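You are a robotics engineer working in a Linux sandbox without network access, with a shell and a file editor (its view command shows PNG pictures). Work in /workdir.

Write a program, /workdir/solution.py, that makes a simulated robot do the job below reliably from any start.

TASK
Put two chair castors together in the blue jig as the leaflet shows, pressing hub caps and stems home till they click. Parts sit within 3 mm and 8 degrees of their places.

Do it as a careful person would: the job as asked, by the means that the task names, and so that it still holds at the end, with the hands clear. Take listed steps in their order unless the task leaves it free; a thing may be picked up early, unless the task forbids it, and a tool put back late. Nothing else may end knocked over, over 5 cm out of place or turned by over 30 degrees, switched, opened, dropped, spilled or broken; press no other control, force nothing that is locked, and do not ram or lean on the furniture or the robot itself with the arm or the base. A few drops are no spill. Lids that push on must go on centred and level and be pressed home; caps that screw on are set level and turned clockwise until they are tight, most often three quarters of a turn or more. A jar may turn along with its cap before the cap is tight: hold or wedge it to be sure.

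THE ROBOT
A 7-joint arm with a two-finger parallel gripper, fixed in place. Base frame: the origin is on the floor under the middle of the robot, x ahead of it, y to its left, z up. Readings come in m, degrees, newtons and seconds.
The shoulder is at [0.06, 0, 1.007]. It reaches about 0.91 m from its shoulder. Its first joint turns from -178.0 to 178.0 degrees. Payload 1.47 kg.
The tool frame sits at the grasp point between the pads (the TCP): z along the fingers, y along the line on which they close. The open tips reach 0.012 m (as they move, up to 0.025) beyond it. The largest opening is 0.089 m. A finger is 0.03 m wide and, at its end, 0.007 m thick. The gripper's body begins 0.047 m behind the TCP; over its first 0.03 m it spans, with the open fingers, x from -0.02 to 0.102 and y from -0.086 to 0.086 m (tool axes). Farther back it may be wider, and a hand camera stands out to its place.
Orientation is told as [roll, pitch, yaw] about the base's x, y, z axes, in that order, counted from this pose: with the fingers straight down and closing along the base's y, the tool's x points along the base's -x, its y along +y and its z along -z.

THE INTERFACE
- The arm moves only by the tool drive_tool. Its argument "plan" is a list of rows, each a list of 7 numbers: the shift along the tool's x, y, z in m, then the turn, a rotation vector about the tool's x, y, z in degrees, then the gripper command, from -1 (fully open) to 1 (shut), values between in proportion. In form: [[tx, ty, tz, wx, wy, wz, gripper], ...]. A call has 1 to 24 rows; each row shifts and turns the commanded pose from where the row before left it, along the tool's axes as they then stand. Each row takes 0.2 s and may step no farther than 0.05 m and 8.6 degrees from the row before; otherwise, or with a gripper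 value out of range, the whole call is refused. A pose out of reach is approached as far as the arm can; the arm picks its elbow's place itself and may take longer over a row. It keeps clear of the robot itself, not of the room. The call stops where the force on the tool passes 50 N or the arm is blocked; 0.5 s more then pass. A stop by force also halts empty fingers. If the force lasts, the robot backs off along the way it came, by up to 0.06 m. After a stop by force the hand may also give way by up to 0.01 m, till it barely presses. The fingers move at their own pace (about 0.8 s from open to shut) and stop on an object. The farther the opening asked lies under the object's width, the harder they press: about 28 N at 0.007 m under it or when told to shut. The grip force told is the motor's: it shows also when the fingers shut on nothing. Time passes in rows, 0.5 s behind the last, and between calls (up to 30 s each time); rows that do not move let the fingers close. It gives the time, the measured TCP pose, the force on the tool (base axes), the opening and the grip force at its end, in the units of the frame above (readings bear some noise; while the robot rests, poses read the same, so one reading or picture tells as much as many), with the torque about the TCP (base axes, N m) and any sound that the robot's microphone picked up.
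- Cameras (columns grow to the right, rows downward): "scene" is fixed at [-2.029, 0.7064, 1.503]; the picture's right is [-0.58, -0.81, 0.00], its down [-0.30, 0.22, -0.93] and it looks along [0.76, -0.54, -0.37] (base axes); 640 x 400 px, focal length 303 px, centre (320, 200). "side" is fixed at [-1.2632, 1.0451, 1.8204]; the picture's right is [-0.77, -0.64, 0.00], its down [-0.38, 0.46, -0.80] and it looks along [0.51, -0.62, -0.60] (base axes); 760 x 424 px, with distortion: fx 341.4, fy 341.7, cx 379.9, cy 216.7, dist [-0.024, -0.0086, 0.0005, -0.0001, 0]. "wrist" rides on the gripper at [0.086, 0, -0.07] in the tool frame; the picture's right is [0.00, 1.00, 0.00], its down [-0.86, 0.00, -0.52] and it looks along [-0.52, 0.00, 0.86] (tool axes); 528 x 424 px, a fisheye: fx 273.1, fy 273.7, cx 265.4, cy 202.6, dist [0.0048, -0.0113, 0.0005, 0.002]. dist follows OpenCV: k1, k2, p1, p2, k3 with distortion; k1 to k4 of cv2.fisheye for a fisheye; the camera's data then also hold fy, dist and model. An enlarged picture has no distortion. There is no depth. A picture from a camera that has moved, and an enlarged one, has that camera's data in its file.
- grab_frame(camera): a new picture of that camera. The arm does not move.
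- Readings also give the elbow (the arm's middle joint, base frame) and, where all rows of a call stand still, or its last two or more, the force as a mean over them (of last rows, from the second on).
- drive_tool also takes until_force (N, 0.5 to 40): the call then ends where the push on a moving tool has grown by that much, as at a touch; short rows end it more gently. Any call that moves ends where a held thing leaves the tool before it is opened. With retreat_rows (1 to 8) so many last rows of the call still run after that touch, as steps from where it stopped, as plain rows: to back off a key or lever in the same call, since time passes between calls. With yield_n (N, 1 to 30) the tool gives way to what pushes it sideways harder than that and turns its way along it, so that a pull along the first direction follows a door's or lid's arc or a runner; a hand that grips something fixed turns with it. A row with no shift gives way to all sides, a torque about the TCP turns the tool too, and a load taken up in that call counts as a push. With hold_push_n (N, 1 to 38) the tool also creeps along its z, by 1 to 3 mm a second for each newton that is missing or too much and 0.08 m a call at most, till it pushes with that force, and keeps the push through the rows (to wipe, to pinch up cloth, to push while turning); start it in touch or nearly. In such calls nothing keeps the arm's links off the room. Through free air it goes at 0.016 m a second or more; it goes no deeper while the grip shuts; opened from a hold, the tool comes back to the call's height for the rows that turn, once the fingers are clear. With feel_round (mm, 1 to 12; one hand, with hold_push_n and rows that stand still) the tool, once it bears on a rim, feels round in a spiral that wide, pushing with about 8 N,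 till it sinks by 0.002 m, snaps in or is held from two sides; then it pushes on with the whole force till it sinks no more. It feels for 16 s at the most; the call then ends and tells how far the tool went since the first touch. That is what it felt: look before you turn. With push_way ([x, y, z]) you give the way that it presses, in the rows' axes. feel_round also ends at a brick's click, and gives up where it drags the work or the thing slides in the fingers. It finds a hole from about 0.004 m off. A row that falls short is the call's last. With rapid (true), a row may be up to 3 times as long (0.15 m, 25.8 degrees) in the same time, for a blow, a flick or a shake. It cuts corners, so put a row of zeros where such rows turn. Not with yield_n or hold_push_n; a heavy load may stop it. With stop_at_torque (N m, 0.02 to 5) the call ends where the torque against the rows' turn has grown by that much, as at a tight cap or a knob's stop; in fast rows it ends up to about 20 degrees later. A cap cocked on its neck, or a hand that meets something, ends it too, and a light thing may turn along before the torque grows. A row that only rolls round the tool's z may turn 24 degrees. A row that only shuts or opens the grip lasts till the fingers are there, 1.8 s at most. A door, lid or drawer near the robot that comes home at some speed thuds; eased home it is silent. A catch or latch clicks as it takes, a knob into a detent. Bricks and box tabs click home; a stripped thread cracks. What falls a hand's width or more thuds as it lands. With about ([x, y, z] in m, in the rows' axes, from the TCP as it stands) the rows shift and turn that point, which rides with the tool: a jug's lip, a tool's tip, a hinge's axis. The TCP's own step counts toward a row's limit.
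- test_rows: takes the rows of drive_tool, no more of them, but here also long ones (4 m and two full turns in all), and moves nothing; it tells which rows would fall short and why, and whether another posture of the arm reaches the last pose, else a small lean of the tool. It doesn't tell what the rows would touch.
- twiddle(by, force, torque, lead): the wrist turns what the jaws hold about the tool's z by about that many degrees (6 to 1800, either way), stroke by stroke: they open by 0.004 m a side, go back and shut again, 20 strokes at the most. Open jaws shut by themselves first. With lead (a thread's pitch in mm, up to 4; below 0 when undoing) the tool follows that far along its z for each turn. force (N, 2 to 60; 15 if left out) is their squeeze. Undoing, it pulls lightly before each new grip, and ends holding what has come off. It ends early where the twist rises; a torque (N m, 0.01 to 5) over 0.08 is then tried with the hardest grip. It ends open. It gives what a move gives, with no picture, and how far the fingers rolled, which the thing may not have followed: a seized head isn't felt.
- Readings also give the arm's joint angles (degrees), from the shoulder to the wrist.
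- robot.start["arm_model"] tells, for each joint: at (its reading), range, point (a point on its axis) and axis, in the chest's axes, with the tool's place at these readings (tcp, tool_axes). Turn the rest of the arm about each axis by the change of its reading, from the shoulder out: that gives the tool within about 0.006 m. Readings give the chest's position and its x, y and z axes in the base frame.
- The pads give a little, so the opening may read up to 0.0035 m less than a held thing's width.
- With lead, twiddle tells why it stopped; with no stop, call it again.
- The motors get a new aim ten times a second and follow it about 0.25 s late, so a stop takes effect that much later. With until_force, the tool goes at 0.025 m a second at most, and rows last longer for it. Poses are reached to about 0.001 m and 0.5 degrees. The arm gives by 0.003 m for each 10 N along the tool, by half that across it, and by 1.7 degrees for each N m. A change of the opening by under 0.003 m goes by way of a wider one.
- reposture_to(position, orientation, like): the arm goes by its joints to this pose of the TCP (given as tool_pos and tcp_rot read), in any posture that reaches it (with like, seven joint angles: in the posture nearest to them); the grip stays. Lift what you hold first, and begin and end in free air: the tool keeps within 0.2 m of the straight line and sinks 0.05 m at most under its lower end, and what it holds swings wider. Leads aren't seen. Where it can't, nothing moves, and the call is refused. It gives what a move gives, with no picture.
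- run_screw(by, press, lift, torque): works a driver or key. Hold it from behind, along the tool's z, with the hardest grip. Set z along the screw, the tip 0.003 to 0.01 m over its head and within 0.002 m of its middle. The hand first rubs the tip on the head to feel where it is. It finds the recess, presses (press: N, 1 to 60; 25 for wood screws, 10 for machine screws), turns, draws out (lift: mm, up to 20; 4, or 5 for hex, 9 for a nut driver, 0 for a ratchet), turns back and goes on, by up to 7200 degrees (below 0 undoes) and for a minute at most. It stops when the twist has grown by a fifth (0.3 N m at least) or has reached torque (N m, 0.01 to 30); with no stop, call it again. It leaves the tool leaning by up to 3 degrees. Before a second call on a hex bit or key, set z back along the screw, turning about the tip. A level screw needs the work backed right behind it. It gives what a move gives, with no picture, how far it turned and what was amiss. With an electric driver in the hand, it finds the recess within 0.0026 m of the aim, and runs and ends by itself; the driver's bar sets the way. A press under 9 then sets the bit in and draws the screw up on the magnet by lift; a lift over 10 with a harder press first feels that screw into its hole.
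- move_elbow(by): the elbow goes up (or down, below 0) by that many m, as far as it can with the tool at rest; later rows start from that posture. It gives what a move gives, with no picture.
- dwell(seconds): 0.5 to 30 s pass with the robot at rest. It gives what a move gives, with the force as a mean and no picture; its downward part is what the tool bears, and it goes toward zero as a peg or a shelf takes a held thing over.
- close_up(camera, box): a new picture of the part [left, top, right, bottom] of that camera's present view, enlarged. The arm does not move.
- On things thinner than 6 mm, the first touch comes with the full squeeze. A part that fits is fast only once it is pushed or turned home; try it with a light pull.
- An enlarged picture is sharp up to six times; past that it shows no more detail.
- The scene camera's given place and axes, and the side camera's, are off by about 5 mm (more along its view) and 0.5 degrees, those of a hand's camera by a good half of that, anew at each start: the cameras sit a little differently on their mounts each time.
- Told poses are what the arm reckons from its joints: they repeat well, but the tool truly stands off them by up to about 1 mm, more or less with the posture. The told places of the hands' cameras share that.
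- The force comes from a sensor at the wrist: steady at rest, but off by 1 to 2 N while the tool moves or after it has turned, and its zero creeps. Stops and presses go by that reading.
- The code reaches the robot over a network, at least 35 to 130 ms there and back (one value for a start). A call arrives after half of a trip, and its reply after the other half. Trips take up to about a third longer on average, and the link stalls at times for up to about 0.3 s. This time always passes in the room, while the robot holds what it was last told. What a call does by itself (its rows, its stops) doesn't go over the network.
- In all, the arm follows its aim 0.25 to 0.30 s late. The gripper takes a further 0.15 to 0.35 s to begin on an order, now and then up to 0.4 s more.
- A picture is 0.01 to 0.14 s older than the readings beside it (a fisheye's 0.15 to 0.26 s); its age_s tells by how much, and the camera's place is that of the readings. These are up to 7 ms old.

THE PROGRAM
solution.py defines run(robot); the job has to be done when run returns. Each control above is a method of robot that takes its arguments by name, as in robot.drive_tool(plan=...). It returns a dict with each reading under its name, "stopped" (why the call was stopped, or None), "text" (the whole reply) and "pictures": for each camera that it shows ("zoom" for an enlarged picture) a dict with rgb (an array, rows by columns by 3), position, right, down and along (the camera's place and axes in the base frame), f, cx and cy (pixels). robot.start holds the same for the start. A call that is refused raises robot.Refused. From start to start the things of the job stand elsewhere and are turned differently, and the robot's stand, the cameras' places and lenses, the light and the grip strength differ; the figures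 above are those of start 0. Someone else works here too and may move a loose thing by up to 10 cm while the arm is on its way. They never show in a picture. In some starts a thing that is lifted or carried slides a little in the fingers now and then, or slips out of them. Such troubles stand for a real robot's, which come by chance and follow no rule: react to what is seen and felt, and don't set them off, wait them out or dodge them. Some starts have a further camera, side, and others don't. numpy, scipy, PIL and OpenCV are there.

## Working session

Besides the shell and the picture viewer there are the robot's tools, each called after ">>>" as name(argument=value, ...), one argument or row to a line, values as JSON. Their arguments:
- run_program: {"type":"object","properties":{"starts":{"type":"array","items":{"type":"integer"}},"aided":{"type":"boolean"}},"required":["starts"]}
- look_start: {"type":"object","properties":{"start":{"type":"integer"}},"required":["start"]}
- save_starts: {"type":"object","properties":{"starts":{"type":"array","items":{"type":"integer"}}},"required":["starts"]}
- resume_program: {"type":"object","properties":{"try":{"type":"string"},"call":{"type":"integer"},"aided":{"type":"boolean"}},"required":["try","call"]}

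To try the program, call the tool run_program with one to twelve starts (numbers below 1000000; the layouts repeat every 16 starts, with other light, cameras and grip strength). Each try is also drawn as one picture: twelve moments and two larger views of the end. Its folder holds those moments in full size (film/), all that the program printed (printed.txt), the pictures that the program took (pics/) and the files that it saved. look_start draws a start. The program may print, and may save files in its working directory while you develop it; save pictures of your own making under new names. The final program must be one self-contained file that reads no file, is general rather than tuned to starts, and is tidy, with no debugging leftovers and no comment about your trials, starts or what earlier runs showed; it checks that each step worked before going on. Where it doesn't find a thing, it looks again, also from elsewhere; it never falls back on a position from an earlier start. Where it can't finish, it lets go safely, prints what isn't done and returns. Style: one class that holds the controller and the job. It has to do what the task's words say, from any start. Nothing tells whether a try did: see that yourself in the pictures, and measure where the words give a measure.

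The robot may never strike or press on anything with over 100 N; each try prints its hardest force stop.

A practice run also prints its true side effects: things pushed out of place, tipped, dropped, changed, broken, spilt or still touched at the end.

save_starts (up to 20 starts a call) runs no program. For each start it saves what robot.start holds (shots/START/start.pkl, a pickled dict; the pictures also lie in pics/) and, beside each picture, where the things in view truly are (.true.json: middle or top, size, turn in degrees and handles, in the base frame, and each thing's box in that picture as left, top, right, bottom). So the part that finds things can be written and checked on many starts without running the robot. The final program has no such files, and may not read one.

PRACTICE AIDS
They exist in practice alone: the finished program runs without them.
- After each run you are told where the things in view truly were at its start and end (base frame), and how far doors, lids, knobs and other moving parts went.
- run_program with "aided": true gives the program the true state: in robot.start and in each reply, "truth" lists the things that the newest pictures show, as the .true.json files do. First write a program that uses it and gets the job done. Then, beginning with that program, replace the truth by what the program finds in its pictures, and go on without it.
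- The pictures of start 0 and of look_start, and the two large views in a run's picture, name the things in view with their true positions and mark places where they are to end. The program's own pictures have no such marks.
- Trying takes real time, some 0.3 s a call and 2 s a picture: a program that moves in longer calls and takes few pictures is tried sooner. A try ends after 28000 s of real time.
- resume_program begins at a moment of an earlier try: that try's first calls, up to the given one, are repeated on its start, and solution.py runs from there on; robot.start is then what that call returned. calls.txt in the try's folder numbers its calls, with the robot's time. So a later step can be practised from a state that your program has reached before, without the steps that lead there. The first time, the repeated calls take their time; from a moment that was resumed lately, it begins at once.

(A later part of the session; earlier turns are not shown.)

View /tmp/a.png

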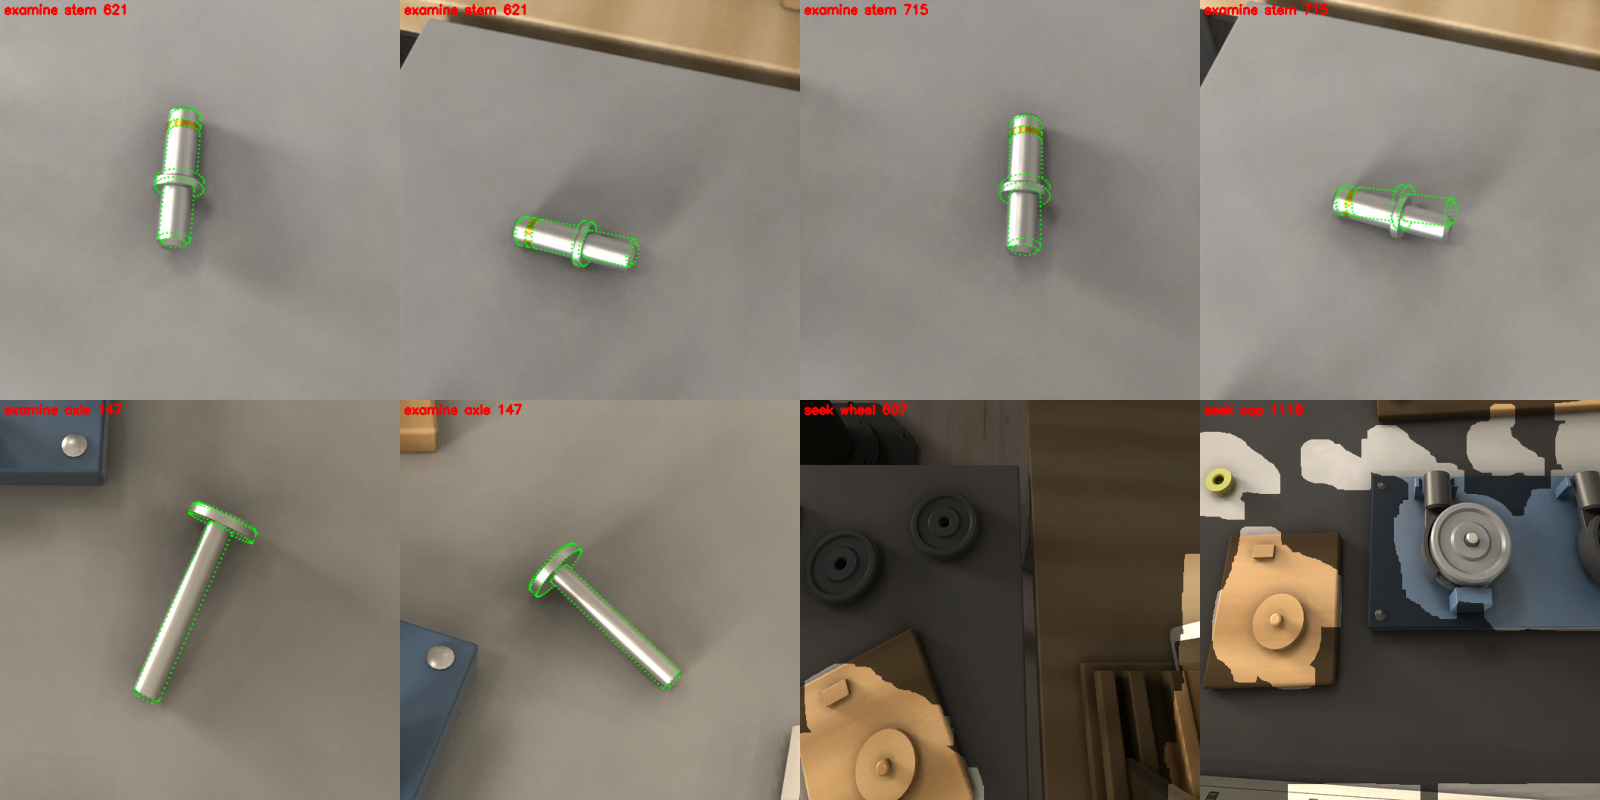

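```bash
cd /workdir && ls && cat mk.sh && wc -l src/* && cat src/c_job0.py
```

```text
dev
mk.sh
pics
runs
shots
solution.py
src
src_v2
start0
cd /workdir/src; cat a_lib.py b_models.py b_spot.py c_job0.py d_job1.py x_dev.py > ../solution.py; echo "DROP=${1:-0}; SEED=${2:-0}" >> ../solution.py; cd /tmp; python -c "exec(open('/workdir/solution.py').read())"
  323 src/a_lib.py
   67 src/b_models.py
  184 src/b_spot.py
  182 src/c_job0.py
  566 src/d_job1.py
   17 src/x_ctl.py
   54 src/x_dev.py
   21 src/x_gather.py
 1414 total
class Stuck(Exception):
    """A step that could not be done."""


class Dropped(Exception):
    """The part has left the fingers."""


class CastorJob:
    def __init__(self, robot):
        self.robot = robot
        self.command, self.grip, self.home = -1.0, None, False
        self.parts, self.fitted, self.stands, self.blocked, self.tiles = [], [], [], [], []
        self.clutter, self.area = np.empty((0, 3)), np.array([[-0.3, -0.2], [0.3, 0.06]])
        self.note(robot.start)
        self.lens = robot.start["pictures"]["wrist"]
        told = np.column_stack([self.lens[k] for k in ("right", "down", "along")])
        self.mount = inv(self.tool) @ frame(self.lens["position"], Rotation.from_matrix(told).as_matrix())
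        model = robot.start["arm_model"]
        joints, hand_axis = np.array(model["point"]), np.array(model["axis"][6])
        chest = frame(robot.start["chest position"], np.array(robot.start["chest axes"]).T)
        self.shoulder = carry(chest, joints[1])
        self.arm_length = norm(joints[3] - joints[1]) + norm(joints[4] - joints[3])
        hand = np.array(model["tcp"]) - joints[4]
        self.hand_length, self.wrist_offset = hand @ hand_axis, norm(np.cross(hand, hand_axis))

    # ------------------------------------------------------------ arm

    def note(self, reply):
        self.reply = reply
        self.tool = tool_frame(reply["tool_pos"], reply["tcp_rot"])
        self.gap = reply["finger_gap"] / MM
        self.home |= "snap" in str(reply.get("heard"))
        if self.grip and self.gap < self.grip.width - 4:
            raise Dropped
        return reply

    def spare_reach(self, pose):
        """How much farther the arm could stretch with the tool at this pose."""
        wrist = pose[:3, 3] - pose[:3, 2] * self.hand_length - self.shoulder
        along = wrist @ pose[:3, 2]
        return self.arm_length - np.hypot(along, norm(wrist - along * pose[:3, 2]) - self.wrist_offset)

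    def coordinates(self, pose):
        """Position and angles of a tool pose, the yaw unwound as the last joint needs it."""
        angles = Rotation.from_matrix(pose[:3, :3] @ DOWN).as_euler("xyz", degrees=True)
        outward = heading(pose[:3, 3] - self.shoulder)
        angles[2] = outward - (outward - angles[2]) % 360
        return np.r_[pose[:3, 3], angles]

    def move(self, goal, speed=0.2, settle=0, **options):
        """Drives the tool straight to a pose, easing in and out."""
        start, end = self.coordinates(self.tool), self.coordinates(goal)
        need = max(norm(end[:3] - start[:3]) / (speed * 0.2), np.abs(end[3:] - start[3:]).sum() / 8)
        count = int(np.ceil(need)) + (2 if need > 1 else 0)
        paces = np.minimum(np.minimum(np.arange(count), np.arange(count)[::-1]) + 1, 3)
        while count and need * paces.max() > paces.sum():
            paces = np.insert(paces, len(paces) // 2, paces.max())
        rows, last = [], self.tool
        for share in np.cumsum(paces) / paces.sum():
            step = inv(last) @ tool_frame(*np.split(start + share * (end - start), 2))
            way, swing = np.round(step[:3, 3], 3), np.round(rotation_vector(step[:3, :3]) * 2) / 2
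            rows.append([*map(float, way), *map(float, swing), self.command])
            last = last @ frame(way, turn(swing))
        rows += [[0.0] * 6 + [self.command]] * settle
        if not np.any(np.array(rows).reshape(-1, 7)[:, :6]) and not settle:
            return self.reply
        for first in range(0, len(rows), 24):
            if self.note(self.robot.drive_tool(plan=rows[first:first + 24], **options))["stopped"]:
                break
        return self.reply

    # ------------------------------------------------------------ camera

    def wide_view(self):
        return make_view(self.robot.grab_frame(camera="wrist")["pictures"]["wrist"],
                         self.tool @ self.mount)

    def zoom(self, point, radius):
        """An enlarged picture of what lies within radius of a point."""
        lens = make_view(self.lens, self.tool @ self.mount)
        size = np.array(lens.rgb.shape[1::-1])
        half = np.clip(lens.focal[0] * np.arctan(radius / norm(point - lens.pose[:3, 3])),
                       size[0] / 12, size[1] / 2)
        middle = np.clip(project(lens, point), half, size - half)
        reply = self.robot.close_up(camera="wrist", box=[int(x) for x in (*(middle - half), *(middle + half))])
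        return make_view(reply["pictures"]["zoom"], self.tool @ self.mount)

    def vantage(self, point, distance, yaw, above_middle=18):
        """A tool pose from which the camera sees a point clear of the fingers, leaning if it must."""
        sight = self.mount[:3, :3] @ turn(X * above_middle) @ Z
        for lean in range(0, 60, 5):
            axes = turn(unit(np.cross(point - self.shoulder, Z)) * lean) @ turn(Z * yaw) @ DOWN
            pose = frame(point - axes @ (sight * distance + self.mount[:3, 3]), axes)
            if self.spare_reach(pose) > 0.025:
                break
        return pose

    # ------------------------------------------------------------ the jig

    def sight_jig(self, view):
        """The pose that the jig would have if it were the largest blue patch in a wide view."""
        colour = log_colour(view, 1.0)
        blueness = colour[..., 2] - colour[..., 1]
        blue = (blueness > np.median(blueness[-30:, 200:330]) + 0.27).astype(np.float32)
        rays = grid(1.6, 0.008) - Z
        seen = sample(blue, project(view, view.pose[:3, 3] + rays)) > 0.5
        seen &= rays @ view.pose[:3, 2] > 0.45 * norm(rays, axis=1)
        mask = seen.reshape(int(np.sqrt(len(rays))), -1).astype(np.uint8)
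        count, labels, stats, _ = cv2.connectedComponentsWithStats(
            cv2.morphologyEx(mask, cv2.MORPH_OPEN, np.ones((11, 11))))
        if count < 2:
            return None
        patch = rays[labels.ravel() == 1 + stats[1:, cv2.CC_STAT_AREA].argmax(), :2]
        middle, sides, yaw = cv2.minAreaRect(patch.astype(np.float32))
        origin = view.pose[:3, 3] + np.r_[middle, -1] * 2 * JIG[0].half[0] / (max(sides) + 0.008)
        pose = frame(origin, turn(Z * (yaw + 90 * (sides[1] > sides[0]))))
        return pose if pose[:3, 1] @ (origin - self.shoulder) > 0 else pose @ spin(Z, 180)

    def match_jig(self, view, pose, reach):
        poses = [frame(pose[:3, 3] + unit(pose[:3, 3] - view.pose[:3, 3]) * deeper, pose[:3, :3]) @ spin(Z, yaw)
                 for deeper in (-reach, 0, reach) for yaw in (-1.5, 0, 1.5)]
        return refine(view, JIG, search(view, JIG, poses, reach), [9, 9, 9, 0, 0, 3], reaches=(10, 6, 4, 2.5, 2))

    def find_jig(self):
        """Comes over the jig at the height that the arm started from, looking round if need be."""
        height = self.tool[2, 3]
        sweeps = [frame(self.shoulder) @ spin(Z, a) @ frame(-self.shoulder) @ self.tool for a in (-35, 35, -70, 70)]
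        for attempt in range(10):
            view = self.wide_view()
            pose = self.sight_jig(view)
            if pose is None or attempt % 3 == 2:
                self.move(sweeps[attempt % 4], settle=2)
                continue
            if attempt:
                self.jig, quality = self.match_jig(self.zoom(pose[:3, 3], 0.15), pose, 0.012)
                if quality > 0.45:
                    return
            ray = pose[:3, 3] - view.pose[:3, 3]
            goal = self.vantage(view.pose[:3, 3] + ray * min(1, 0.36 / -ray[2]), min(-ray[2], 0.36),
                                heading(pose[:3, 0]) - 90)
            goal[2, 3] = height
            self.move(goal, settle=2)
        raise Stuck("the jig was not found")

    def calibrate(self):
        """Finds how the camera really sits, from the finger pads and from the jig seen from three sides."""
        self.yaw = heading(self.jig[:3, 0]) - 90
        views = []
        for along, aside, span in ((-0.12, -45, 0.25), (0.12, 45, 0.25), (0, 0, 0.19)):
            self.move(self.vantage(carry(self.jig, X * along), span, self.yaw + aside), settle=2)
            views += [self.zoom(carry(self.jig, X * x), 0.075) for x in (-0.065, 0.065)]

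        def term(view, solids, pose=None):
            """The first six unknowns move the camera on its mount, the last six move the jig."""
            def place(step):
                camera = view.pose @ nudged(np.eye(4), step[:6])
                return view.pose @ inv(camera) @ (nudged(self.jig, step[6:]) if pose is None else pose)
            return view, solids, (), place

        shifts = (grid(6 * MM, 0.4 * MM)[:, None] + np.arange(-6, 6.1, 0.4)[:, None] * Z * MM).reshape(-1, 3)
        pads, scores = [], 0
        for pad in (pad_face(self.gap, side) for side in (-1, 1)):
            view = self.zoom(carry(self.tool, pad[0].pose[:3, 3]), 0.03)
            points, tangents = model_edges(view, pad, self.tool, spacing=4 * MM)
            scores += edge_score(view, carry(self.tool, points), tangents @ self.tool[:3, :3].T, shifts, 2.0)
            pads.append(term(view, pad, self.tool))
        slack = [3, 3, 3, 0.3, 0.3, 0.3, 9, 9, 9, 0.05, 0.05, 1]
        step = np.r_[-shifts[scores.argmax()] @ view.pose[:3, :3] / MM, np.zeros(9)]
        step, _ = fit_edges(pads, slack, (6, 4, 3, 2), step)
        marks = [term(view, MARKS) for view in views]
        step[6:9] = np.median([(search(view, MARKS, [place(step)], 8 * MM) - place(step))[:3, 3]
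                               for view, _, _, place in marks], axis=0) / MM
        step, qualities = fit_edges(pads + marks, slack, (10, 8, 6, 4, 3, 2, 2), step)
        log(step, np.round(qualities, 2))
        self.mount, jig = self.mount @ nudged(np.eye(4), step[:6]), nudged(self.jig, step[6:])
        for view in views:
            view.pose = view.pose @ nudged(np.eye(4), step[:6])
        step, _ = fit_edges([(view, MARKS, (), lambda s: nudged(jig, s)) for view in views[-2:]],
                            [1, 1, 1, 0, 0, 0.1], (3, 2, 2))
        self.jig = nudged(jig, step)
        self.table = self.jig[2, 3] - JIG_HEIGHT * MM
```

```bash
cd /workdir && sed -n 1,420p src/d_job1.py
```

```text
    # ------------------------------------------------------------ finding the parts

    def screens(self, but=None):
        """What may hide a part from the camera."""
        return [solid for part in self.fitted if part is not but for solid in placed(part.kind.solids, part.pose)] + [
            *placed(JIG[:1], shift(z=-4.5) @ self.jig), *placed(fingers(self.gap), self.tool),
            *[solid for station in STATIONS for solid in placed(STATION[:3], self.jig @ station)]]

    def loose(self, kind):
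        return [part for part in self.parts if part.kind is kind]

    def needed(self, kind):
        return sum(step.kind is kind for step in self.steps if step not in self.fitted)

    def forget(self, part):
        self.parts = [other for other in self.parts if other is not part]

    def look_down(self, point, distance, radius, aside=0):
        """An enlarged picture of a point from above; aside turns the hand toward the jig's middle."""
        self.command = -1.0
        yaw = self.yaw + np.copysign(aside, carry(inv(self.jig), point)[0])
        self.travel(self.hovering(self.vantage(point, distance, yaw, 0 if aside else 18)), settle=3)
        return self.zoom(point, radius)

    def is_fitted(self, view, part):
        """Whether a sighting is only of a part that is in the jig already."""
        return any(norm(np.subtract(*project(view, [middle_of(step), middle_of(part)]))) * pixel_size(view, middle_of(part))
                   < 0.012 for step in self.fitted if step.kind is part.kind)

    def scan(self, point, distance, radius):
        """Looks down on a point of the table and renews what is known of the parts round it."""
        view = self.look_down(point, distance, radius)
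        margin = 0.03 / pixel_size(view, point)
        self.parts = [part for part in self.parts if not in_picture(view, project(view, middle_of(part)), margin)
                      or likeness(view, part.kind, part.pose, 2.0) > 0.2]
        sightings = [part for kind in KINDS.values() if self.needed(kind)
                     for part in spot(view, kind, kind.laid_out, self.table, self.grey)
                     if part.merit > 0.55 and not self.is_fitted(view, part)]
        for new in sorted(sightings, key=lambda part: -part.merit):
            if all(part.merit < new.merit for part in self.parts if apart(part, new) < 0.024):
                self.parts = [part for part in self.parts if apart(part, new) >= 0.024] + [new]
        return view

    def survey(self):
        """Finds the parts round the jig, and what else lies between them."""
        for x, y in ((-0.1, 0.01), (-0.3, 0.01), (-0.3, -0.17), (-0.1, -0.17),
                     (0.1, -0.17), (0.3, -0.17), (0.3, 0.01), (0.1, 0.01)):
            point = carry(self.jig, (x, y, -JIG_HEIGHT * MM))
            self.tiles.append((point, self.scan(point, 0.34, 0.14)))
        self.clutter = np.vstack([off_colour(view, self.table, self.grey) for _, view in self.tiles])
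        spread = carry(inv(self.jig), [*carry(self.jig, corners(JIG[:1])), *map(middle_of, self.parts)])
        self.area = np.array([spread.min(0)[:2], spread.max(0)[:2]])
        self.stands = [SimpleNamespace(**vars(part)) for part in self.parts]
        log("survey", " ".join(sorted("%s%.2f" % (part.kind.name[0], part.merit) for part in self.parts)))

    def settled(self, kind, pose):
        """A pose tidied of what pictures cannot tell: the turn about a part's own axis, a slight tilt,
        and a slight miss of the surface that it must rest on."""
        if kind.two_sided and pose[2, 2] < 0:
            pose = pose @ frame(kind.middle) @ spin(X, 180) @ frame(-kind.middle)
        k = kind.axes[-1]
        axis, level = pose[:3, k], [Y, Z][k - 1]
        if abs(angle_between(axis, Z) - angle_between(level, Z)) < 3:
            axes = turn(Z * (heading(self.jig[:3, 0]) if kind.round else heading(pose[:3, 1]) - 90))
        elif len(kind.axes) == 1:
            x = unit(np.cross(axis, Z))
            axes = np.column_stack([x, axis, np.cross(x, axis)] if k == 1 else [x, np.cross(axis, x), axis])
        else:
            axes = pose[:3, :3]
        pose = frame(carry(pose, kind.middle) - axes @ kind.middle, axes)
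        miss = min(self.table + kind.levels - kind.lowest(pose), key=abs)
        return frame(Z * miss * (abs(miss) < 2.5 * MM)) @ pose

    def confirm(self, part, view, reach=5 * MM):
        """Corrects where on the table a part lies, by one close picture; tells whether it is there."""
        solids, screens = part.kind.solids, self.screens()
        part.pose, quality = refine(view, solids, search(view, solids, [part.pose], reach, screens),
                                    [2, 2, 0, 0, 0, 0 if part.kind.round else 2], screens)
        log("   confirm", part.kind.name, carry(inv(self.jig), part.pose[:3, 3]) / MM, "q %.2f" % quality)
        self.keep("confirm", view, part.kind, part.pose, screens)
        return quality

    def examine(self, part):
        """Measures a part under the camera, from a second side too unless it lies as it was laid out."""
        kind, middle = part.kind, middle_of(part)
        view, screens = self.zoom(middle, 0.055), self.screens()
        pose, quality = refine(view, kind.solids, search(view, kind.solids, [part.pose], 5 * MM, screens),
                               [4, 4, 8, 2, 2, 3], screens, (8, 6, 4, 3, 2))
        part.pose = self.settled(kind, pose)
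        plain = kind.turned(part.pose, frame(axes=turn(Z * heading(part.pose[:3, 0])))) < 0.1
        if plain and np.abs(self.table + kind.levels - kind.lowest(part.pose)).min() < 1e-6 and quality > 0.6:
            return self.confirm(part, view, 2 * MM) > 0.5
        floor = max(self.table, kind.lowest(pose))
        guesses = [pose] + [other.pose for other in spot(view, kind, kind.tumbled, floor, self.grey)
                            if apart(other, part) < 0.025][:6]
        views = [view, self.look_down(middle, 0.23, 0.065, aside=75)]
        merit, pose = max((self.triangulate(kind, guess, views) for guess in guesses), key=lambda fit: fit[0])
        part.pose, part.merit = self.settled(kind, pose), merit
        log("   examine", kind.name, carry(inv(self.jig), part.pose[:3, 3]) / MM, "merit %.2f tilt %.0f low %.1f first %.2f" % (
            merit, angle_between(part.pose[:3, 2], Z), (kind.lowest(pose) - self.table) / MM, quality))
        for view in views:
            self.keep("examine", view, kind, pose, screens)
        return merit > 0.55

    def triangulate(self, kind, pose, views):
        """The merit and pose of a part fitted to two pictures, from a guess that suits the first."""
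        ray, screens = unit(pose[:3, 3] - views[0].pose[:3, 3]), self.screens()
        aside = unit(np.cross(ray, pose[:3, 3] - views[1].pose[:3, 3]))
        pose = search(views[1], kind.solids, [pose], 0.025, screens, (ray, 0.1 * aside))
        for reaches in ((12, 9, 7, 5), (5, 4, 3, 3)):
            step, _ = fit_edges([(view, kind.solids, screens, lambda s: nudged(pose, s)) for view in views],
                                [3, 3, 3, 6, 6, 6], reaches)
            pose = nudged(pose, step)
        fits = [(view, *refine(view, kind.solids, pose, [0.5, 0.5, 0, 0, 0, 0], screens, (3, 2))) for view in views]
        merit = np.mean([(likeness(view, kind, fitted, 1.5, screens), quality) for view, fitted, quality in fits])
        return merit - 0.05 * max((self.table - kind.lowest(pose)) / MM - 1.5, 0), pose

    def seek(self, kind):
        """Looks for a missing part, however it may lie: first among what has changed since the survey,
        then everywhere and from another side."""
        tiles, doubted = sorted(self.tiles, key=lambda tile: norm(tile[0] - self.last_place)), self.loose(kind)
        for aside, (point, earlier) in product((0, 40), tiles):
            view = self.look_down(point, 0.34, 0.14, aside)
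            if not aside:
                view.mask = changes(view, earlier, self.table)
            self.keep("seek", view, kind, np.eye(4), ())
            sightings = [part for floor in ([8] if aside else [4, 22, 45])
                         for part in spot(view, kind, kind.tumbled, self.table + floor * MM, self.grey)
                         if part.merit > (0.6 if aside else 0.45) and not self.is_fitted(view, part)]
            for _ in range(2):
                sightings = [part for part in sightings if all(apart(part, other) > 0.02 for other in doubted)]
                if not sightings:
                    break
                part = max(sightings, key=lambda part: part.merit)
                doubted.append(SimpleNamespace(**vars(part)))
                log("   seek", kind.name, aside, carry(inv(self.jig), middle_of(part)) / MM, "merit %.2f" % part.merit)
                self.overview = self.look_down(middle_of(part), 0.22, 0.12)
                if self.examine(part) and all(norm(middle_of(part) - middle_of(other)) > 8 * MM
                                              for other in self.loose(kind) + self.fitted if other.kind is kind):
                    self.parts.append(part)
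                    return part
        return None

    def locate(self, kind):
        """A loose part of a kind, freshly measured, or None if the one looked for has gone."""
        part = self.seek(kind) if len(self.loose(kind)) < self.needed(kind) else None
        if part:
            return part
        if not self.loose(kind):
            raise Stuck(f"no {kind.name} could be found")
        known = max(self.loose(kind), key=lambda part: part.merit + (norm(middle_of(part) - self.last_place) < 0.06))
        self.last_place = middle_of(known)
        self.overview = self.scan(middle_of(known), 0.22, 0.12)
        for part in self.loose(kind):
            if apart(part, known) < 0.02:
                if self.examine(part):
                    return part
                self.forget(part)
        return None

    # ------------------------------------------------------------ choosing a grip

    def obstacles(self, but=None):
        """Points on the jig, the parts and their stands."""
        return np.vstack([carry(self.jig, JIG_POINTS),
                          *[carry(part.pose, part.kind.points) for part in self.parts + self.fitted if part is not but],
                          *[carry(stand.pose, stand.kind.stand) for stand in self.stands
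                            if but is None or norm(middle_of(stand) - middle_of(but)) > 8 * MM]])

    def surroundings(self, part):
        """Points on all that is near a part."""
        points = off_colour(self.overview, self.table, self.grey)
        off_jig = distance(placed(JIG[:1], self.jig), points) > 4 * MM
        points = points[off_jig & (norm(points - middle_of(part), axis=1) < 0.08)]
        rays = points[:, None] + unit(self.overview.pose[:3, 3] - points)[:, None] * np.arange(-20, 60, 2)[:, None] * MM
        own = distance(placed(part.kind.solids, part.pose), rays).min(1) < 2 * MM
        return np.vstack([self.obstacles(but=part), points[~own]])

    def rate_hand(self, tool, gaps, obstacles):
        """How good a tool pose is for its room, its reach and an easy posture: 5 at best, below -12 if it won't do."""
        tilt = angle_between(tool[:3, 2], -Z)
        spare = min(self.spare_reach(shift(z=z) @ tool) for z in (0, 100)) / MM
        if tilt > 56 or spare < 0:
            return -99
        hand = PALM + [solid for gap in gaps for solid in fingers(gap)]
        near = carry(inv(tool), obstacles)
        near = near[(np.abs(near) < [0.12, 0.1, 0.14]).all(1)]
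        close = np.abs(near[:, 0]) < 0.025
        room = min(distance(hand, near[close]).min(initial=1), distance(PALM, near[~close]).min(initial=1) - 3 * MM) / MM
        over_table = (carry(tool, corners(hand))[:, 2].min() - self.table) / MM
        yaw = self.coordinates(tool)[5]
        wound = abs(heading(tool[:3, 3] - self.shoulder) - 180 - yaw)
        bulk = carry(inv(self.jig) @ tool, corners(PALM))[:, :2]
        overhang = max(0, (np.abs(bulk[:, 0]) - 0.33).max(), (bulk[:, 1] - 0.13).max()) / MM
        blocked = sum(norm((tool - other)[:3, 3]) < 5 * MM and abs(tool[:3, 1] @ other[:3, 1]) > 0.93
                      for other in self.blocked)
        return (min(room, 5) + 15 * min(room - 0.6, 0) + 15 * min(over_table - 0.6, 0) + 0.7 * min(spare - 15, 0)
                - 0.15 * tilt - 0.01 * abs((yaw - self.yaw + 180) % 360 - 180) - 0.5 * max(wound - 145, 0)
                - 0.03 * overhang - 5 * blocked)

    def release_pose(self, kind, tool, floor):
        """A seated tool pose, raised as far as the finger tips need to stay over a floor."""
        tips = carry(inv(self.jig) @ tool, corners(fingers(kind.width)))
        return shift(z=max(0, floor + 1 - tips[:, 2].min() / MM)) @ tool

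    def choose_grip(self, part, step, around):
        """The best way to take a part and set it on its seat, if there is one."""
        kind, best = part.kind, SimpleNamespace(merit=-np.inf)
        there = self.obstacles(but=part)
        there = there[there[:, 2] > self.jig[2, 3] + (step.floor + 0.5) * MM]
        yaws = range(-180, 180, 15) if kind.round else (-90, 90)
        tilts = [tilt for tilt in sorted(range(-30, 31, 3), key=abs) if kind.name != "stem" or abs(tilt) < 10]
        for tilt, (rank, grip) in product(tilts, enumerate(kind.grips)):
            if best.merit > 10 - 0.15 * abs(tilt) - 3 * rank - 1:
                continue
            ends = {yaw: self.rate_hand(self.release_pose(kind, kind.hand_on(step.pose, grip, yaw, tilt), step.floor),
                                        [kind.width, kind.width + 7], there) for yaw in yaws}
            for yaw, margin in product(yaws, (12, 6)):
                end = max(yaws, key=ends.get) if kind.round else yaw
                tool = kind.hand_on(part.pose, grip, yaw, tilt)
                merits = self.rate_hand(tool, [kind.width, kind.width + margin], around), ends[end]
                merit = sum(merits) - 3 * rank - 0.6 * (12 - margin)
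                if min(merits) > -12 and merit > best.merit:
                    best = SimpleNamespace(merit=merit, kind=kind, held=inv(tool) @ part.pose, width=kind.width,
                                           opening=kind.width + margin, note=(rank, yaw, tilt, margin, end),
                                           end=kind.hand_on(step.pose, grip, end, tilt))
        log("   grip %.1f" % best.merit, getattr(best, "note", None))
        return best if best.merit > -np.inf else None

    def free_spots(self):
        """Places on the table with the most room round them."""
        things = carry(inv(self.jig), np.vstack([self.obstacles(), self.clutter]))[:, :2]
        spots = grid(0.3, 0.02)[:, :2]
        spots = spots[((spots > self.area[0] + 0.05) & (spots < self.area[1] - [0.05, 0])).all(1)]
        room = KDTree(things).query(spots)[0]
        spots = carry(self.jig, np.column_stack([spots, np.full(len(spots), -JIG_HEIGHT * MM)]))
        far = np.maximum(norm((spots - self.shoulder)[:, :2], axis=1) - 0.55, 0)
        return spots[np.argsort(0.1 * far - room)[:6]]

    def choose_turn(self, part, around):
        """The best way to take a part that cannot be fitted as it lies, so as to lay it down better."""
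        kind, options = part.kind, []
        leans = np.array([turn(Y * y) @ turn(X * x) @ DOWN for x in range(-24, 25, 6) for y in range(-27, 52, 3)
                          if np.hypot(x / 24, y / (27 if y < 0 else 51)) < 1.02])
        handles = [(handle, width, yaw) for handle, width, pace in kind.handles for yaw in range(0, 360, pace)]
        for (handle, width, yaw), tilt in product(handles, range(0, 360, 8)):
            pose = part.pose @ handle @ spin(Z, yaw) @ spin(Y, tilt) @ frame(axes=DOWN)
            if pose[2, 2] > -0.55 or abs(pose[2, 1]) > 0.45:
                continue
            upward = pose[:3, :3].T @ part.pose[:3, 2]
            lean = leans[(leans[:, 2] @ upward).argmax()]
            gain = angle_between(part.pose[:3, 2], Z) - angle_between(lean @ upward, Z)
            for across, depth, margin in product({np.clip(35 * pose[2, 0], -11, 11), 11, -11}, (8, 5, 3, 1.5), (12, 6)):
                tool = pose @ shift(across, 0, depth - finger_tip(width))
                merit = 0.4 * gain - 0.6 * (12 - margin) - 20 * abs(pose[2, 1]) - 14 / depth - 0.1 * abs(across)
                options.append(SimpleNamespace(merit=merit, kind=kind, tool=tool, width=width, opening=width + margin,
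                                               lean=lean, note=(yaw, tilt, round(gain), round(angle_between(tool[:3, 2], -Z)), depth, round(across), margin)))
        best, best_merit = None, -np.inf
        for grip in sorted(options, key=lambda grip: -grip.merit):
            if grip.merit + 5 < best_merit:
                break
            grip.held = inv(grip.tool) @ part.pose
            if (carry(grip.tool, corners(fingers(grip.width)[::3]))[:, 2].min() < self.table
                    or distance(fingers(grip.width + 1), carry(grip.held, kind.points[::3])).min() < 0):
                continue
            rating = self.rate_hand(grip.tool, [grip.width, grip.opening], around)
            if rating > -14 and grip.merit + rating > best_merit:
                best, best_merit = grip, grip.merit + rating
        log("   turn %.1f" % best_merit, getattr(best, "note", None))
        if best is None:
            raise Stuck(f"there is no room to grip the {kind.name}")
        return best

    # ------------------------------------------------------------ handling

    def set_gap(self, gap):
        self.command = grip_command(gap)
        self.note(self.robot.drive_tool(plan=[[0.0] * 6 + [self.command]]))

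    def underside(self, tool):
        """The height of the lowest point of the hand and of what it holds."""
        hand = carry(tool, corners(PALM + fingers(18) + fingers(self.gap)))[:, 2].min()
        return min(hand, self.grip.kind.lowest(tool @ self.grip.held)) if self.grip else hand

    def relief(self):
        """A map of how high things stand round the jig, in its frame and widened by a margin.
        Beyond the area where the parts were laid out, anything may be tall."""
        x, y = np.meshgrid(*[np.arange(-150, 151) * CELL] * 2)
        beside = (x < self.area[0, 0] - 0.06) | (x > self.area[1, 0] + 0.06)
        heights = np.maximum(0.16 * beside, np.clip(2 * (y - self.area[1, 1] - 0.06), 0, 0.27)) - JIG_HEIGHT * MM
        points = carry(inv(self.jig), np.vstack([self.obstacles(), self.clutter]))
        cells = np.clip(np.round(points[:, :2] / CELL).astype(int) + 150, 0, 300)
        np.maximum.at(heights, (cells[:, 1], cells[:, 0]), points[:, 2])
        return cv2.dilate(np.float32(heights), cv2.getStructuringElement(cv2.MORPH_ELLIPSE, (7, 7)))

    def safe_height(self, tool, relief):
        """The lowest that the TCP may pass at a pose. A held part is carried low, lest it fall far."""
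        hand = np.vstack([PALM_POINTS, outline_points(fingers(self.gap) + fingers(44.4 * (1 - self.command)), 8)])
        loads = [(hand, 7)] + ([(carry(self.grip.held, self.grip.kind.points), 12)] if self.grip else [])
        rises = [] if self.grip else [self.table + 0.088 - self.underside(tool)]
        for points, margin in loads:
            points = carry(inv(self.jig) @ tool, points)
            rises.append((sample(relief, points[:, :2] / CELL + 150) + margin * MM - points[:, 2]).max())
        return tool[2, 3] + max(rises)

    def hovering(self, tool):
        """A tool pose, raised if need be till it clears all that stands there."""
        return frame(Z * max(0, self.safe_height(tool, self.relief()) - tool[2, 3])) @ tool

    def travel(self, goal, settle=0):
        """Goes up as far as the way needs, over, and down to a pose."""
        start, end, relief = self.coordinates(self.tool), self.coordinates(goal), self.relief()
        way = np.linspace(start, end, 2 + int(norm(end[:2] - start[:2]) / 0.01 + norm(end[3:] - start[3:]) / 5))
        needed = np.maximum.accumulate([self.safe_height(tool_frame(*np.split(at, 2)), relief) for at in way])
        top, speed, height = max(needed[-1], start[2], end[2]), 0.1 if self.grip else 0.2, -np.inf
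        for at, need in zip(way, np.r_[needed[1:], top]):
            if need > height:
                if height > -np.inf:
                    self.move(tool_frame(np.r_[at[:2], height], at[3:]), speed)
                height = max(needed[needed < need + 0.015].max(), start[2])
                height = height if self.grip and height < top - 0.012 else top
                self.move(tool_frame(np.r_[at[:2], height], at[3:]), speed)
        self.move(tool_frame(np.r_[end[:2], height], end[3:]), speed)
        self.move(goal, speed, settle)

    def take(self, part, grip):
        """Grips and lifts a part; tells whether that worked."""
        self.last_place = middle_of(part)
        self.command = grip_command(80)
        self.travel(self.hovering(part.pose @ inv(grip.held)), settle=2)
        if self.confirm(part, self.zoom(middle_of(part), 0.055)) < 0.3:
            return False
        tool = part.pose @ inv(grip.held)
        self.set_gap(grip.opening)
        self.move(shift(z=40) @ tool, speed=0.1)
        self.move(tool, speed=0.025, until_force=5)
        miss = (inv(tool) @ self.tool)[:3, 3] / MM
        if norm(miss) < 4.5:
            self.set_gap(0)
        log("   take: miss", miss, "gap %.1f" % self.gap, self.reply["wrist_force"])
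        if abs(self.gap - grip.width) > 3:
            self.blocked.append(tool)
            self.set_gap(grip.opening)
            self.move(self.hovering(self.tool), speed=0.1)
            return False
        grip.held = shift(-miss[0], 0, -miss[2]) @ grip.held
        self.grip = grip
        self.forget(part)
        self.move(shift(z=12) @ self.tool, speed=0.04)
        return True

    def release(self):
        """Opens the fingers a little and draws them up."""
        self.grip = None
        self.set_gap(self.gap + 7)
        self.move(self.hovering(self.tool), speed=0.08)

    def lay_down(self, lean):
        """Sets the held part down on a free place, with the tool's axes leaning as given."""
        grip, around = self.grip, np.vstack([self.obstacles(), self.clutter])

        def tool_at(spot, yaw):
            tool = frame(axes=turn(Z * yaw) @ lean)
            tool = frame(spot - carry(tool @ grip.held, grip.kind.middle)) @ tool
            return frame(Z * (self.table + 1 * MM - self.underside(tool))) @ tool

        def merit(tool):
            top_toward_robot = (tool @ grip.held)[:2, 2] @ unit(self.shoulder - tool[:3, 3])[:2]
            return self.rate_hand(tool, [grip.width, grip.opening], around) + 4 * top_toward_robot

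        tool = max((tool_at(spot, yaw) for spot in self.free_spots() for yaw in range(0, 360, 20)), key=merit)
        log("   lay down", carry(inv(self.jig), tool[:3, 3]) / MM, "merit %.1f" % merit(tool))
        self.last_place = carry(tool @ grip.held, grip.kind.middle)
        self.travel(self.hovering(tool))
        if not self.move(shift(z=10) @ tool, speed=0.025, until_force=4)["stopped"]:
            self.move(shift(z=-1) @ tool, speed=0.015, until_force=4)
        self.release()

    def check_hold(self):
        """Measures how the part sits in the fingers."""
        grip, kind = self.grip, self.grip.kind
        pose, screens = self.tool @ grip.held, self.screens()
        view = self.zoom(carry(pose, kind.middle), 0.05)
        pivot = self.tool @ shift(z=finger_tip(self.gap) - 5)
        fits = []
        for swing in (0, 12, -12, 24, -24):
            guess = pivot @ spin(Y, swing) @ inv(pivot) @ pose
            guess = inv(self.tool) @ search(view, kind.solids, [guess], 0.012, screens, (Z, 0.3 * np.cross(Z, self.tool[:3, 1])))
            step, (quality,) = fit_edges([(view, kind.solids, screens, lambda s: self.tool @ nudged(guess, s))],
                                         [2, 0.4, 2, 0.5, 3, 1], (10, 8, 6, 4, 3, 2))
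            fits.append((quality, nudged(guess, step)))
            if quality > 0.6:
                break
        quality, held = max(fits, key=lambda fit: fit[0])
        log("   hold", (held - grip.held)[:3, 3] / MM, rotation_vector(held[:3, :3] @ grip.held[:3, :3].T), "q %.2f gap %.1f" % (quality, self.gap))
        self.keep("hold", view, kind, self.tool @ held, screens)
        if quality > 0.4:
            grip.held = held

    def aligned(self, seat):
        """The tool pose that puts the held part on a seat."""
        grip, axes = self.grip, self.grip.end[:3, :3] @ self.grip.held[:3, :3]
        swing = Rotation.align_vectors(seat[:3, grip.kind.axes].T, axes[:, grip.kind.axes].T)[0]
        return frame(seat[:3, 3], swing.as_matrix() @ axes) @ inv(grip.held)

    def insert(self, step):
        """Brings the held part over its pocket or axle, or before its socket, and feels it in."""
        kind = step.kind
        for aside in np.array([(0, 0), (0, 0), (2, 0), (-2, 0), (0, 2), (0, -2)]) @ step.across * MM:
            seat = frame(aside) @ step.pose
            before = frame(step.out * (step.depth + 5) * MM) @ seat
            self.travel(self.hovering(self.aligned(before)), settle=2)
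            self.check_hold()
            self.move(shift(z=8) @ self.aligned(before), speed=0.08)
            self.move(self.aligned(before), speed=0.02, until_force=5)
            goal = self.aligned(seat)
            if kind.name != "stem":
                goal = self.release_pose(kind, goal, step.floor)
            touched = self.move(goal, speed=0.01, until_force=6)["stopped"]
```

```bash
cd /workdir && sed -n 420,570p src/d_job1.py; cat src/x_dev.py
```

```text
            touched = self.move(goal, speed=0.01, until_force=6)["stopped"]
            left = (self.tool - self.aligned(seat))[:3, 3] @ step.out / MM
            if touched and kind.name != "stem" and left > step.depth - 6 and not self.home:
                self.check_hold()
                left = (self.tool - self.aligned(seat))[:3, 3] @ step.out / MM
            log("   insert: left %.1f of %.1f" % (left, step.depth), self.reply["wrist_force"], bool(touched), self.home)
            if left < step.depth - min(4, 0.55 * step.depth) or self.home:
                if kind.name == "stem":
                    self.press(-step.out)
                return True
            self.move(frame(step.out * 8 * MM) @ self.tool, speed=0.03)
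        return False

    def press(self, way):
        """Presses on from a pose in touch until the part clicks, or stands a firm push."""
        idle = self.force_along(way)
        for further in range(5):
            if self.home:
                break
            self.move(frame(way * 3 * MM) @ self.tool, speed=0.01, until_force=30)
            log("   press", further, carry(inv(self.jig), self.tool[:3, 3]) / MM, self.reply["wrist_force"], self.home, self.reply["stopped"])
            self.home |= idle - self.force_along(way) > 30 or bool(self.reply["stopped"])

    def force_along(self, way):
        return np.array(self.reply["wrist_force"]) @ way

    def press_home(self, step, proud):
        """Presses on a cap's top or a stem's tail with the shut finger tips."""
        def pose(tilt):
            if step.kind.name == "cap":
                point, across = shift(z=12), 12 * bool(tilt)
            else:
                point, across = shift(y=-28, z=-7), -15
            return step.pose @ point @ spin(Z, -90) @ spin(Y, tilt) @ frame(axes=DOWN) @ shift(across, 0, -finger_tip(0))

        tool = pose(next((tilt for tilt in (0, 6, 12) if self.spare_reach(shift(z=60) @ pose(tilt)) > 0.01), 18))
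        self.set_gap(0)
        self.travel(frame(step.out * (proud + 12) * MM) @ tool)
        self.move(tool, speed=0.01, until_force=5)
        self.press(-step.out)
        self.move(frame(step.out * 5 * MM) @ self.tool, speed=0.03)

    def proud(self, step):
        """How far (mm) a step's part stands out of its seat, or None if it is not seen there from either side."""
        kind = step.kind
        for aside in (0, 50):
            view, screens = self.look_down(middle_of(step), 0.19, 0.055, aside), self.screens(but=step)
            for out in range(0, step.depth, 2) if step.clicks else [0]:
                guess = frame(step.out * out * MM) @ step.pose
                pose, quality = refine(view, kind.solids, guess, [2, 2, 2, 1, 1, 2], screens, (10, 8, 6, 4, 3, 2))
                merit = (quality + likeness(view, kind, pose, 1.5, screens)) / 2
                log("   inspect", out, (inv(step.pose) @ pose)[:3, 3] / MM, "%.1f q %.2f %.2f" % (kind.turned(pose, step.pose), quality, merit))
                if not out:
                    self.keep("inspect", view, kind, pose, screens)
                if merit > 0.55 and norm((pose - guess)[:3, 3]) < 3 * MM and kind.turned(pose, guess) < 5:
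                    return (pose - step.pose)[:3, 3] @ step.out / MM
        return None

    def finish(self, step):
        """Presses a cap or stem home if it has not clicked yet; tells whether a step's part is then in place."""
        for _ in range(3):
            proud = self.proud(step)
            if proud is None or self.home or not step.clicks:
                return proud is not None and proud < 3
            self.press_home(step, proud)
        raise Stuck(f"the {step.kind.name} would not click home")

    def keep(self, *things):
        pass

    # ------------------------------------------------------------ the job

    def prepare(self):
        self.find_jig()
        self.calibrate()
        self.grey = np.median(log_colour(self.wide_view(), 1.0)[-30:, 200:330], axis=(0, 1))
        self.last_place = self.jig[:3, 3]
        self.steps = [Step(self.jig, number, *row) for row in STEPS for number in range(len(STATIONS))]
        self.survey()

    def try_step(self, step):
        """One try at a step; tells whether its part is then in place."""
        part = self.locate(step.kind)
        if part is None:
            return False
        around = self.surroundings(part)
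        grip = self.choose_grip(part, step, around)
        if grip is None:
            grip = self.choose_turn(part, around)
            if self.take(part, grip):
                self.lay_down(grip.lean)
            return False
        if not self.take(part, grip):
            return False
        self.home = False
        if not self.insert(step):
            self.lay_down(self.present_lean())
            return False
        self.release()
        return self.finish(step)

    def present_lean(self):
        return turn(Z * -heading(self.tool[:3, 1])) @ self.tool[:3, :3]

    def recover(self):
        """After a slip: sets down what still hangs in the fingers, and checks what the jig now holds."""
        grip, self.grip = self.grip, None
        self.last_place = carry(self.tool @ grip.held, grip.kind.middle)
        self.note(self.robot.dwell(seconds=1.0))
        if self.gap > 2.5:
            self.grip, grip.width = grip, 0
            self.lay_down(self.present_lean())
        for number in range(len(STATIONS)):
            done = [step for step in self.fitted if step.station == number]
            due = [step for step in self.steps if step.station == number and step not in done][:1]
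            if not due or norm((self.last_place - middle_of(due[0]))[:2]) > 0.1:
                continue
            self.home = False
            if due[0].kind is grip.kind and self.finish(due[0]):
                self.fitted += due
            elif len(done) == 1 and self.proud(done[0]) is None:
                self.fitted.remove(done[0])

    def work(self):
        self.prepare()
        while len(self.fitted) < len(self.steps):
            step = next(step for step in self.steps if step not in self.fitted)
            step.tries += 1
            log(step.kind.name, step.tries, "t=%.0f" % self.reply["t"])
            if step.tries > 12:
                raise Stuck(f"the {step.kind.name} would not go in")
            try:
                if self.try_step(step):
                    self.fitted.append(step)
            except Dropped:
                log("   DROPPED", carry(inv(self.jig), self.tool[:3, 3]) / MM, "gap %.1f" % self.gap)
                self.recover()


class Step:
    """One part's place in one castor. It goes in against the direction out, over a depth in mm."""

    def __init__(self, jig, station, name, seat, floor, depth):
        self.kind, self.pose, self.station = KINDS[name], jig @ STATIONS[station] @ seat, station
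        self.floor, self.depth, self.tries, self.clicks = floor, depth, 0, name in ("cap", "stem")
        self.out = -jig[:3, 1] if name == "stem" else Z
        self.across = np.array([jig[:3, 0], np.cross(self.out, jig[:3, 0])])


import pickle, time, traceback
np.set_printoptions(precision=1,suppress=True,linewidth=200)
_log=open('log.txt','w')
def log(*a): print(*a,file=_log,flush=True)
class Spy:
    def __init__(s,robot):
        s.robot=robot; s.start=robot.start; s.Refused=robot.Refused; s.n=0; s.f=open('spy.txt','w')
    def __getattr__(s,name):
        def call(**k):
            r=getattr(s.robot,name)(**k); s.n+=1
            if 'tool_pos' in r:
                opt={a:b for a,b in k.items() if a!='plan'}
                print(s.n,name,len(k.get('plan',[])),opt,'t',r['t'],r['tool_pos'],r['tcp_rot'],'F',r['wrist_force'],'gap',r['finger_gap'],r.get('heard',''),(r['stopped'] or '')[:70],file=s.f,flush=True)
                if r.get('heard','snap')!='snap' or (r['stopped'] and not opt): log('      !',s.n,(r['stopped'] or '')[:70],r.get('heard',''))
            return r
        return call
class Dev(CastorJob):
    kept=[]; DROP=0; drop_now=False
    def keep(s,tag,view,kind,pose,screens):
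        v=SimpleNamespace(**vars(view)); v.maps={}
        s.kept.append((tag,v,kind.name,pose,s.tool,s.gap,s.robot.n))
    def look_down(s,*a,**k):
        v=super().look_down(*a,**k)
        if a[1]>0.25 and not s.stands: s.keep('look',v,KINDS['cap'],np.eye(4),())
        return v
    def try_step(s,step):
        log('  call',s.robot.n)
        s.states.append((s.robot.n,s.jig,s.mount,s.grey,[(p.kind.name,p.pose,p.merit) for p in s.parts],[(p.kind.name,p.pose) for p in s.fitted]))
        return super().try_step(step)
    def insert(s,step):
        if not hasattr(step,'tested') and s.rng.random()<s.DROP:
            step.tested=True; g=s.grip; segs=[]; t0=s.tool
            def rec(goal,speed=0.2,settle=0,**k): segs.append((goal,speed))
            s.move=rec; s.travel(s.hovering(s.aligned(frame(step.out*(step.depth+5)*MM)@step.pose))); del s.move
            P=[t0]+[q for q,_ in segs]; L=np.array([norm((a-b)[:3,3]) for a,b in zip(P,P[1:])]); share=s.rng.uniform(0,1)**1.5*1.05; d=min(share,0.999)*L.sum()
            for (q,sp),l in zip(segs,L):
                if d>l: s.move(q,sp); d-=l; continue
                a,b=s.coordinates(s.tool),s.coordinates(q); at=lambda f: tool_frame(*np.split(a+np.clip(f,0,1)*(b-a),2))
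                s.move(at((d-0.03)/l),sp); s.grip=None; s.command=grip_command(s.gap+6); s.move(at((d+0.05)/l),sp,settle=2); break
            log('   test drop %.2f'%share,[round(float(q[2,3]-t0[2,3])*1000+12) for q,_ in segs]); s.grip=g; s.faked=True; raise Dropped
        step.tested=True
        return super().insert(step)
    def recover(s):
        if getattr(s,'faked',False):
            g,s.grip=s.grip,None; s.set_gap(0); s.grip=g; s.faked=False
        super().recover()
def run(robot):
    j=Dev(Spy(robot)); j.states=[]; t=time.time(); j.rng=np.random.default_rng(int(robot.start['pictures']['wrist']['rgb'].sum())+SEED); j.DROP=DROP
    try: j.work(); print('done',[st.tries for st in j.steps])
    except Exception as e: log(traceback.format_exc()); print('FAILED',repr(e),[st.tries for st in j.steps])
    log('real %.0f cpu %.0f'%(time.time()-t,time.process_time()))
    pickle.dump(dict(kept=j.kept,states=j.states),open('log.pkl','wb'))
```

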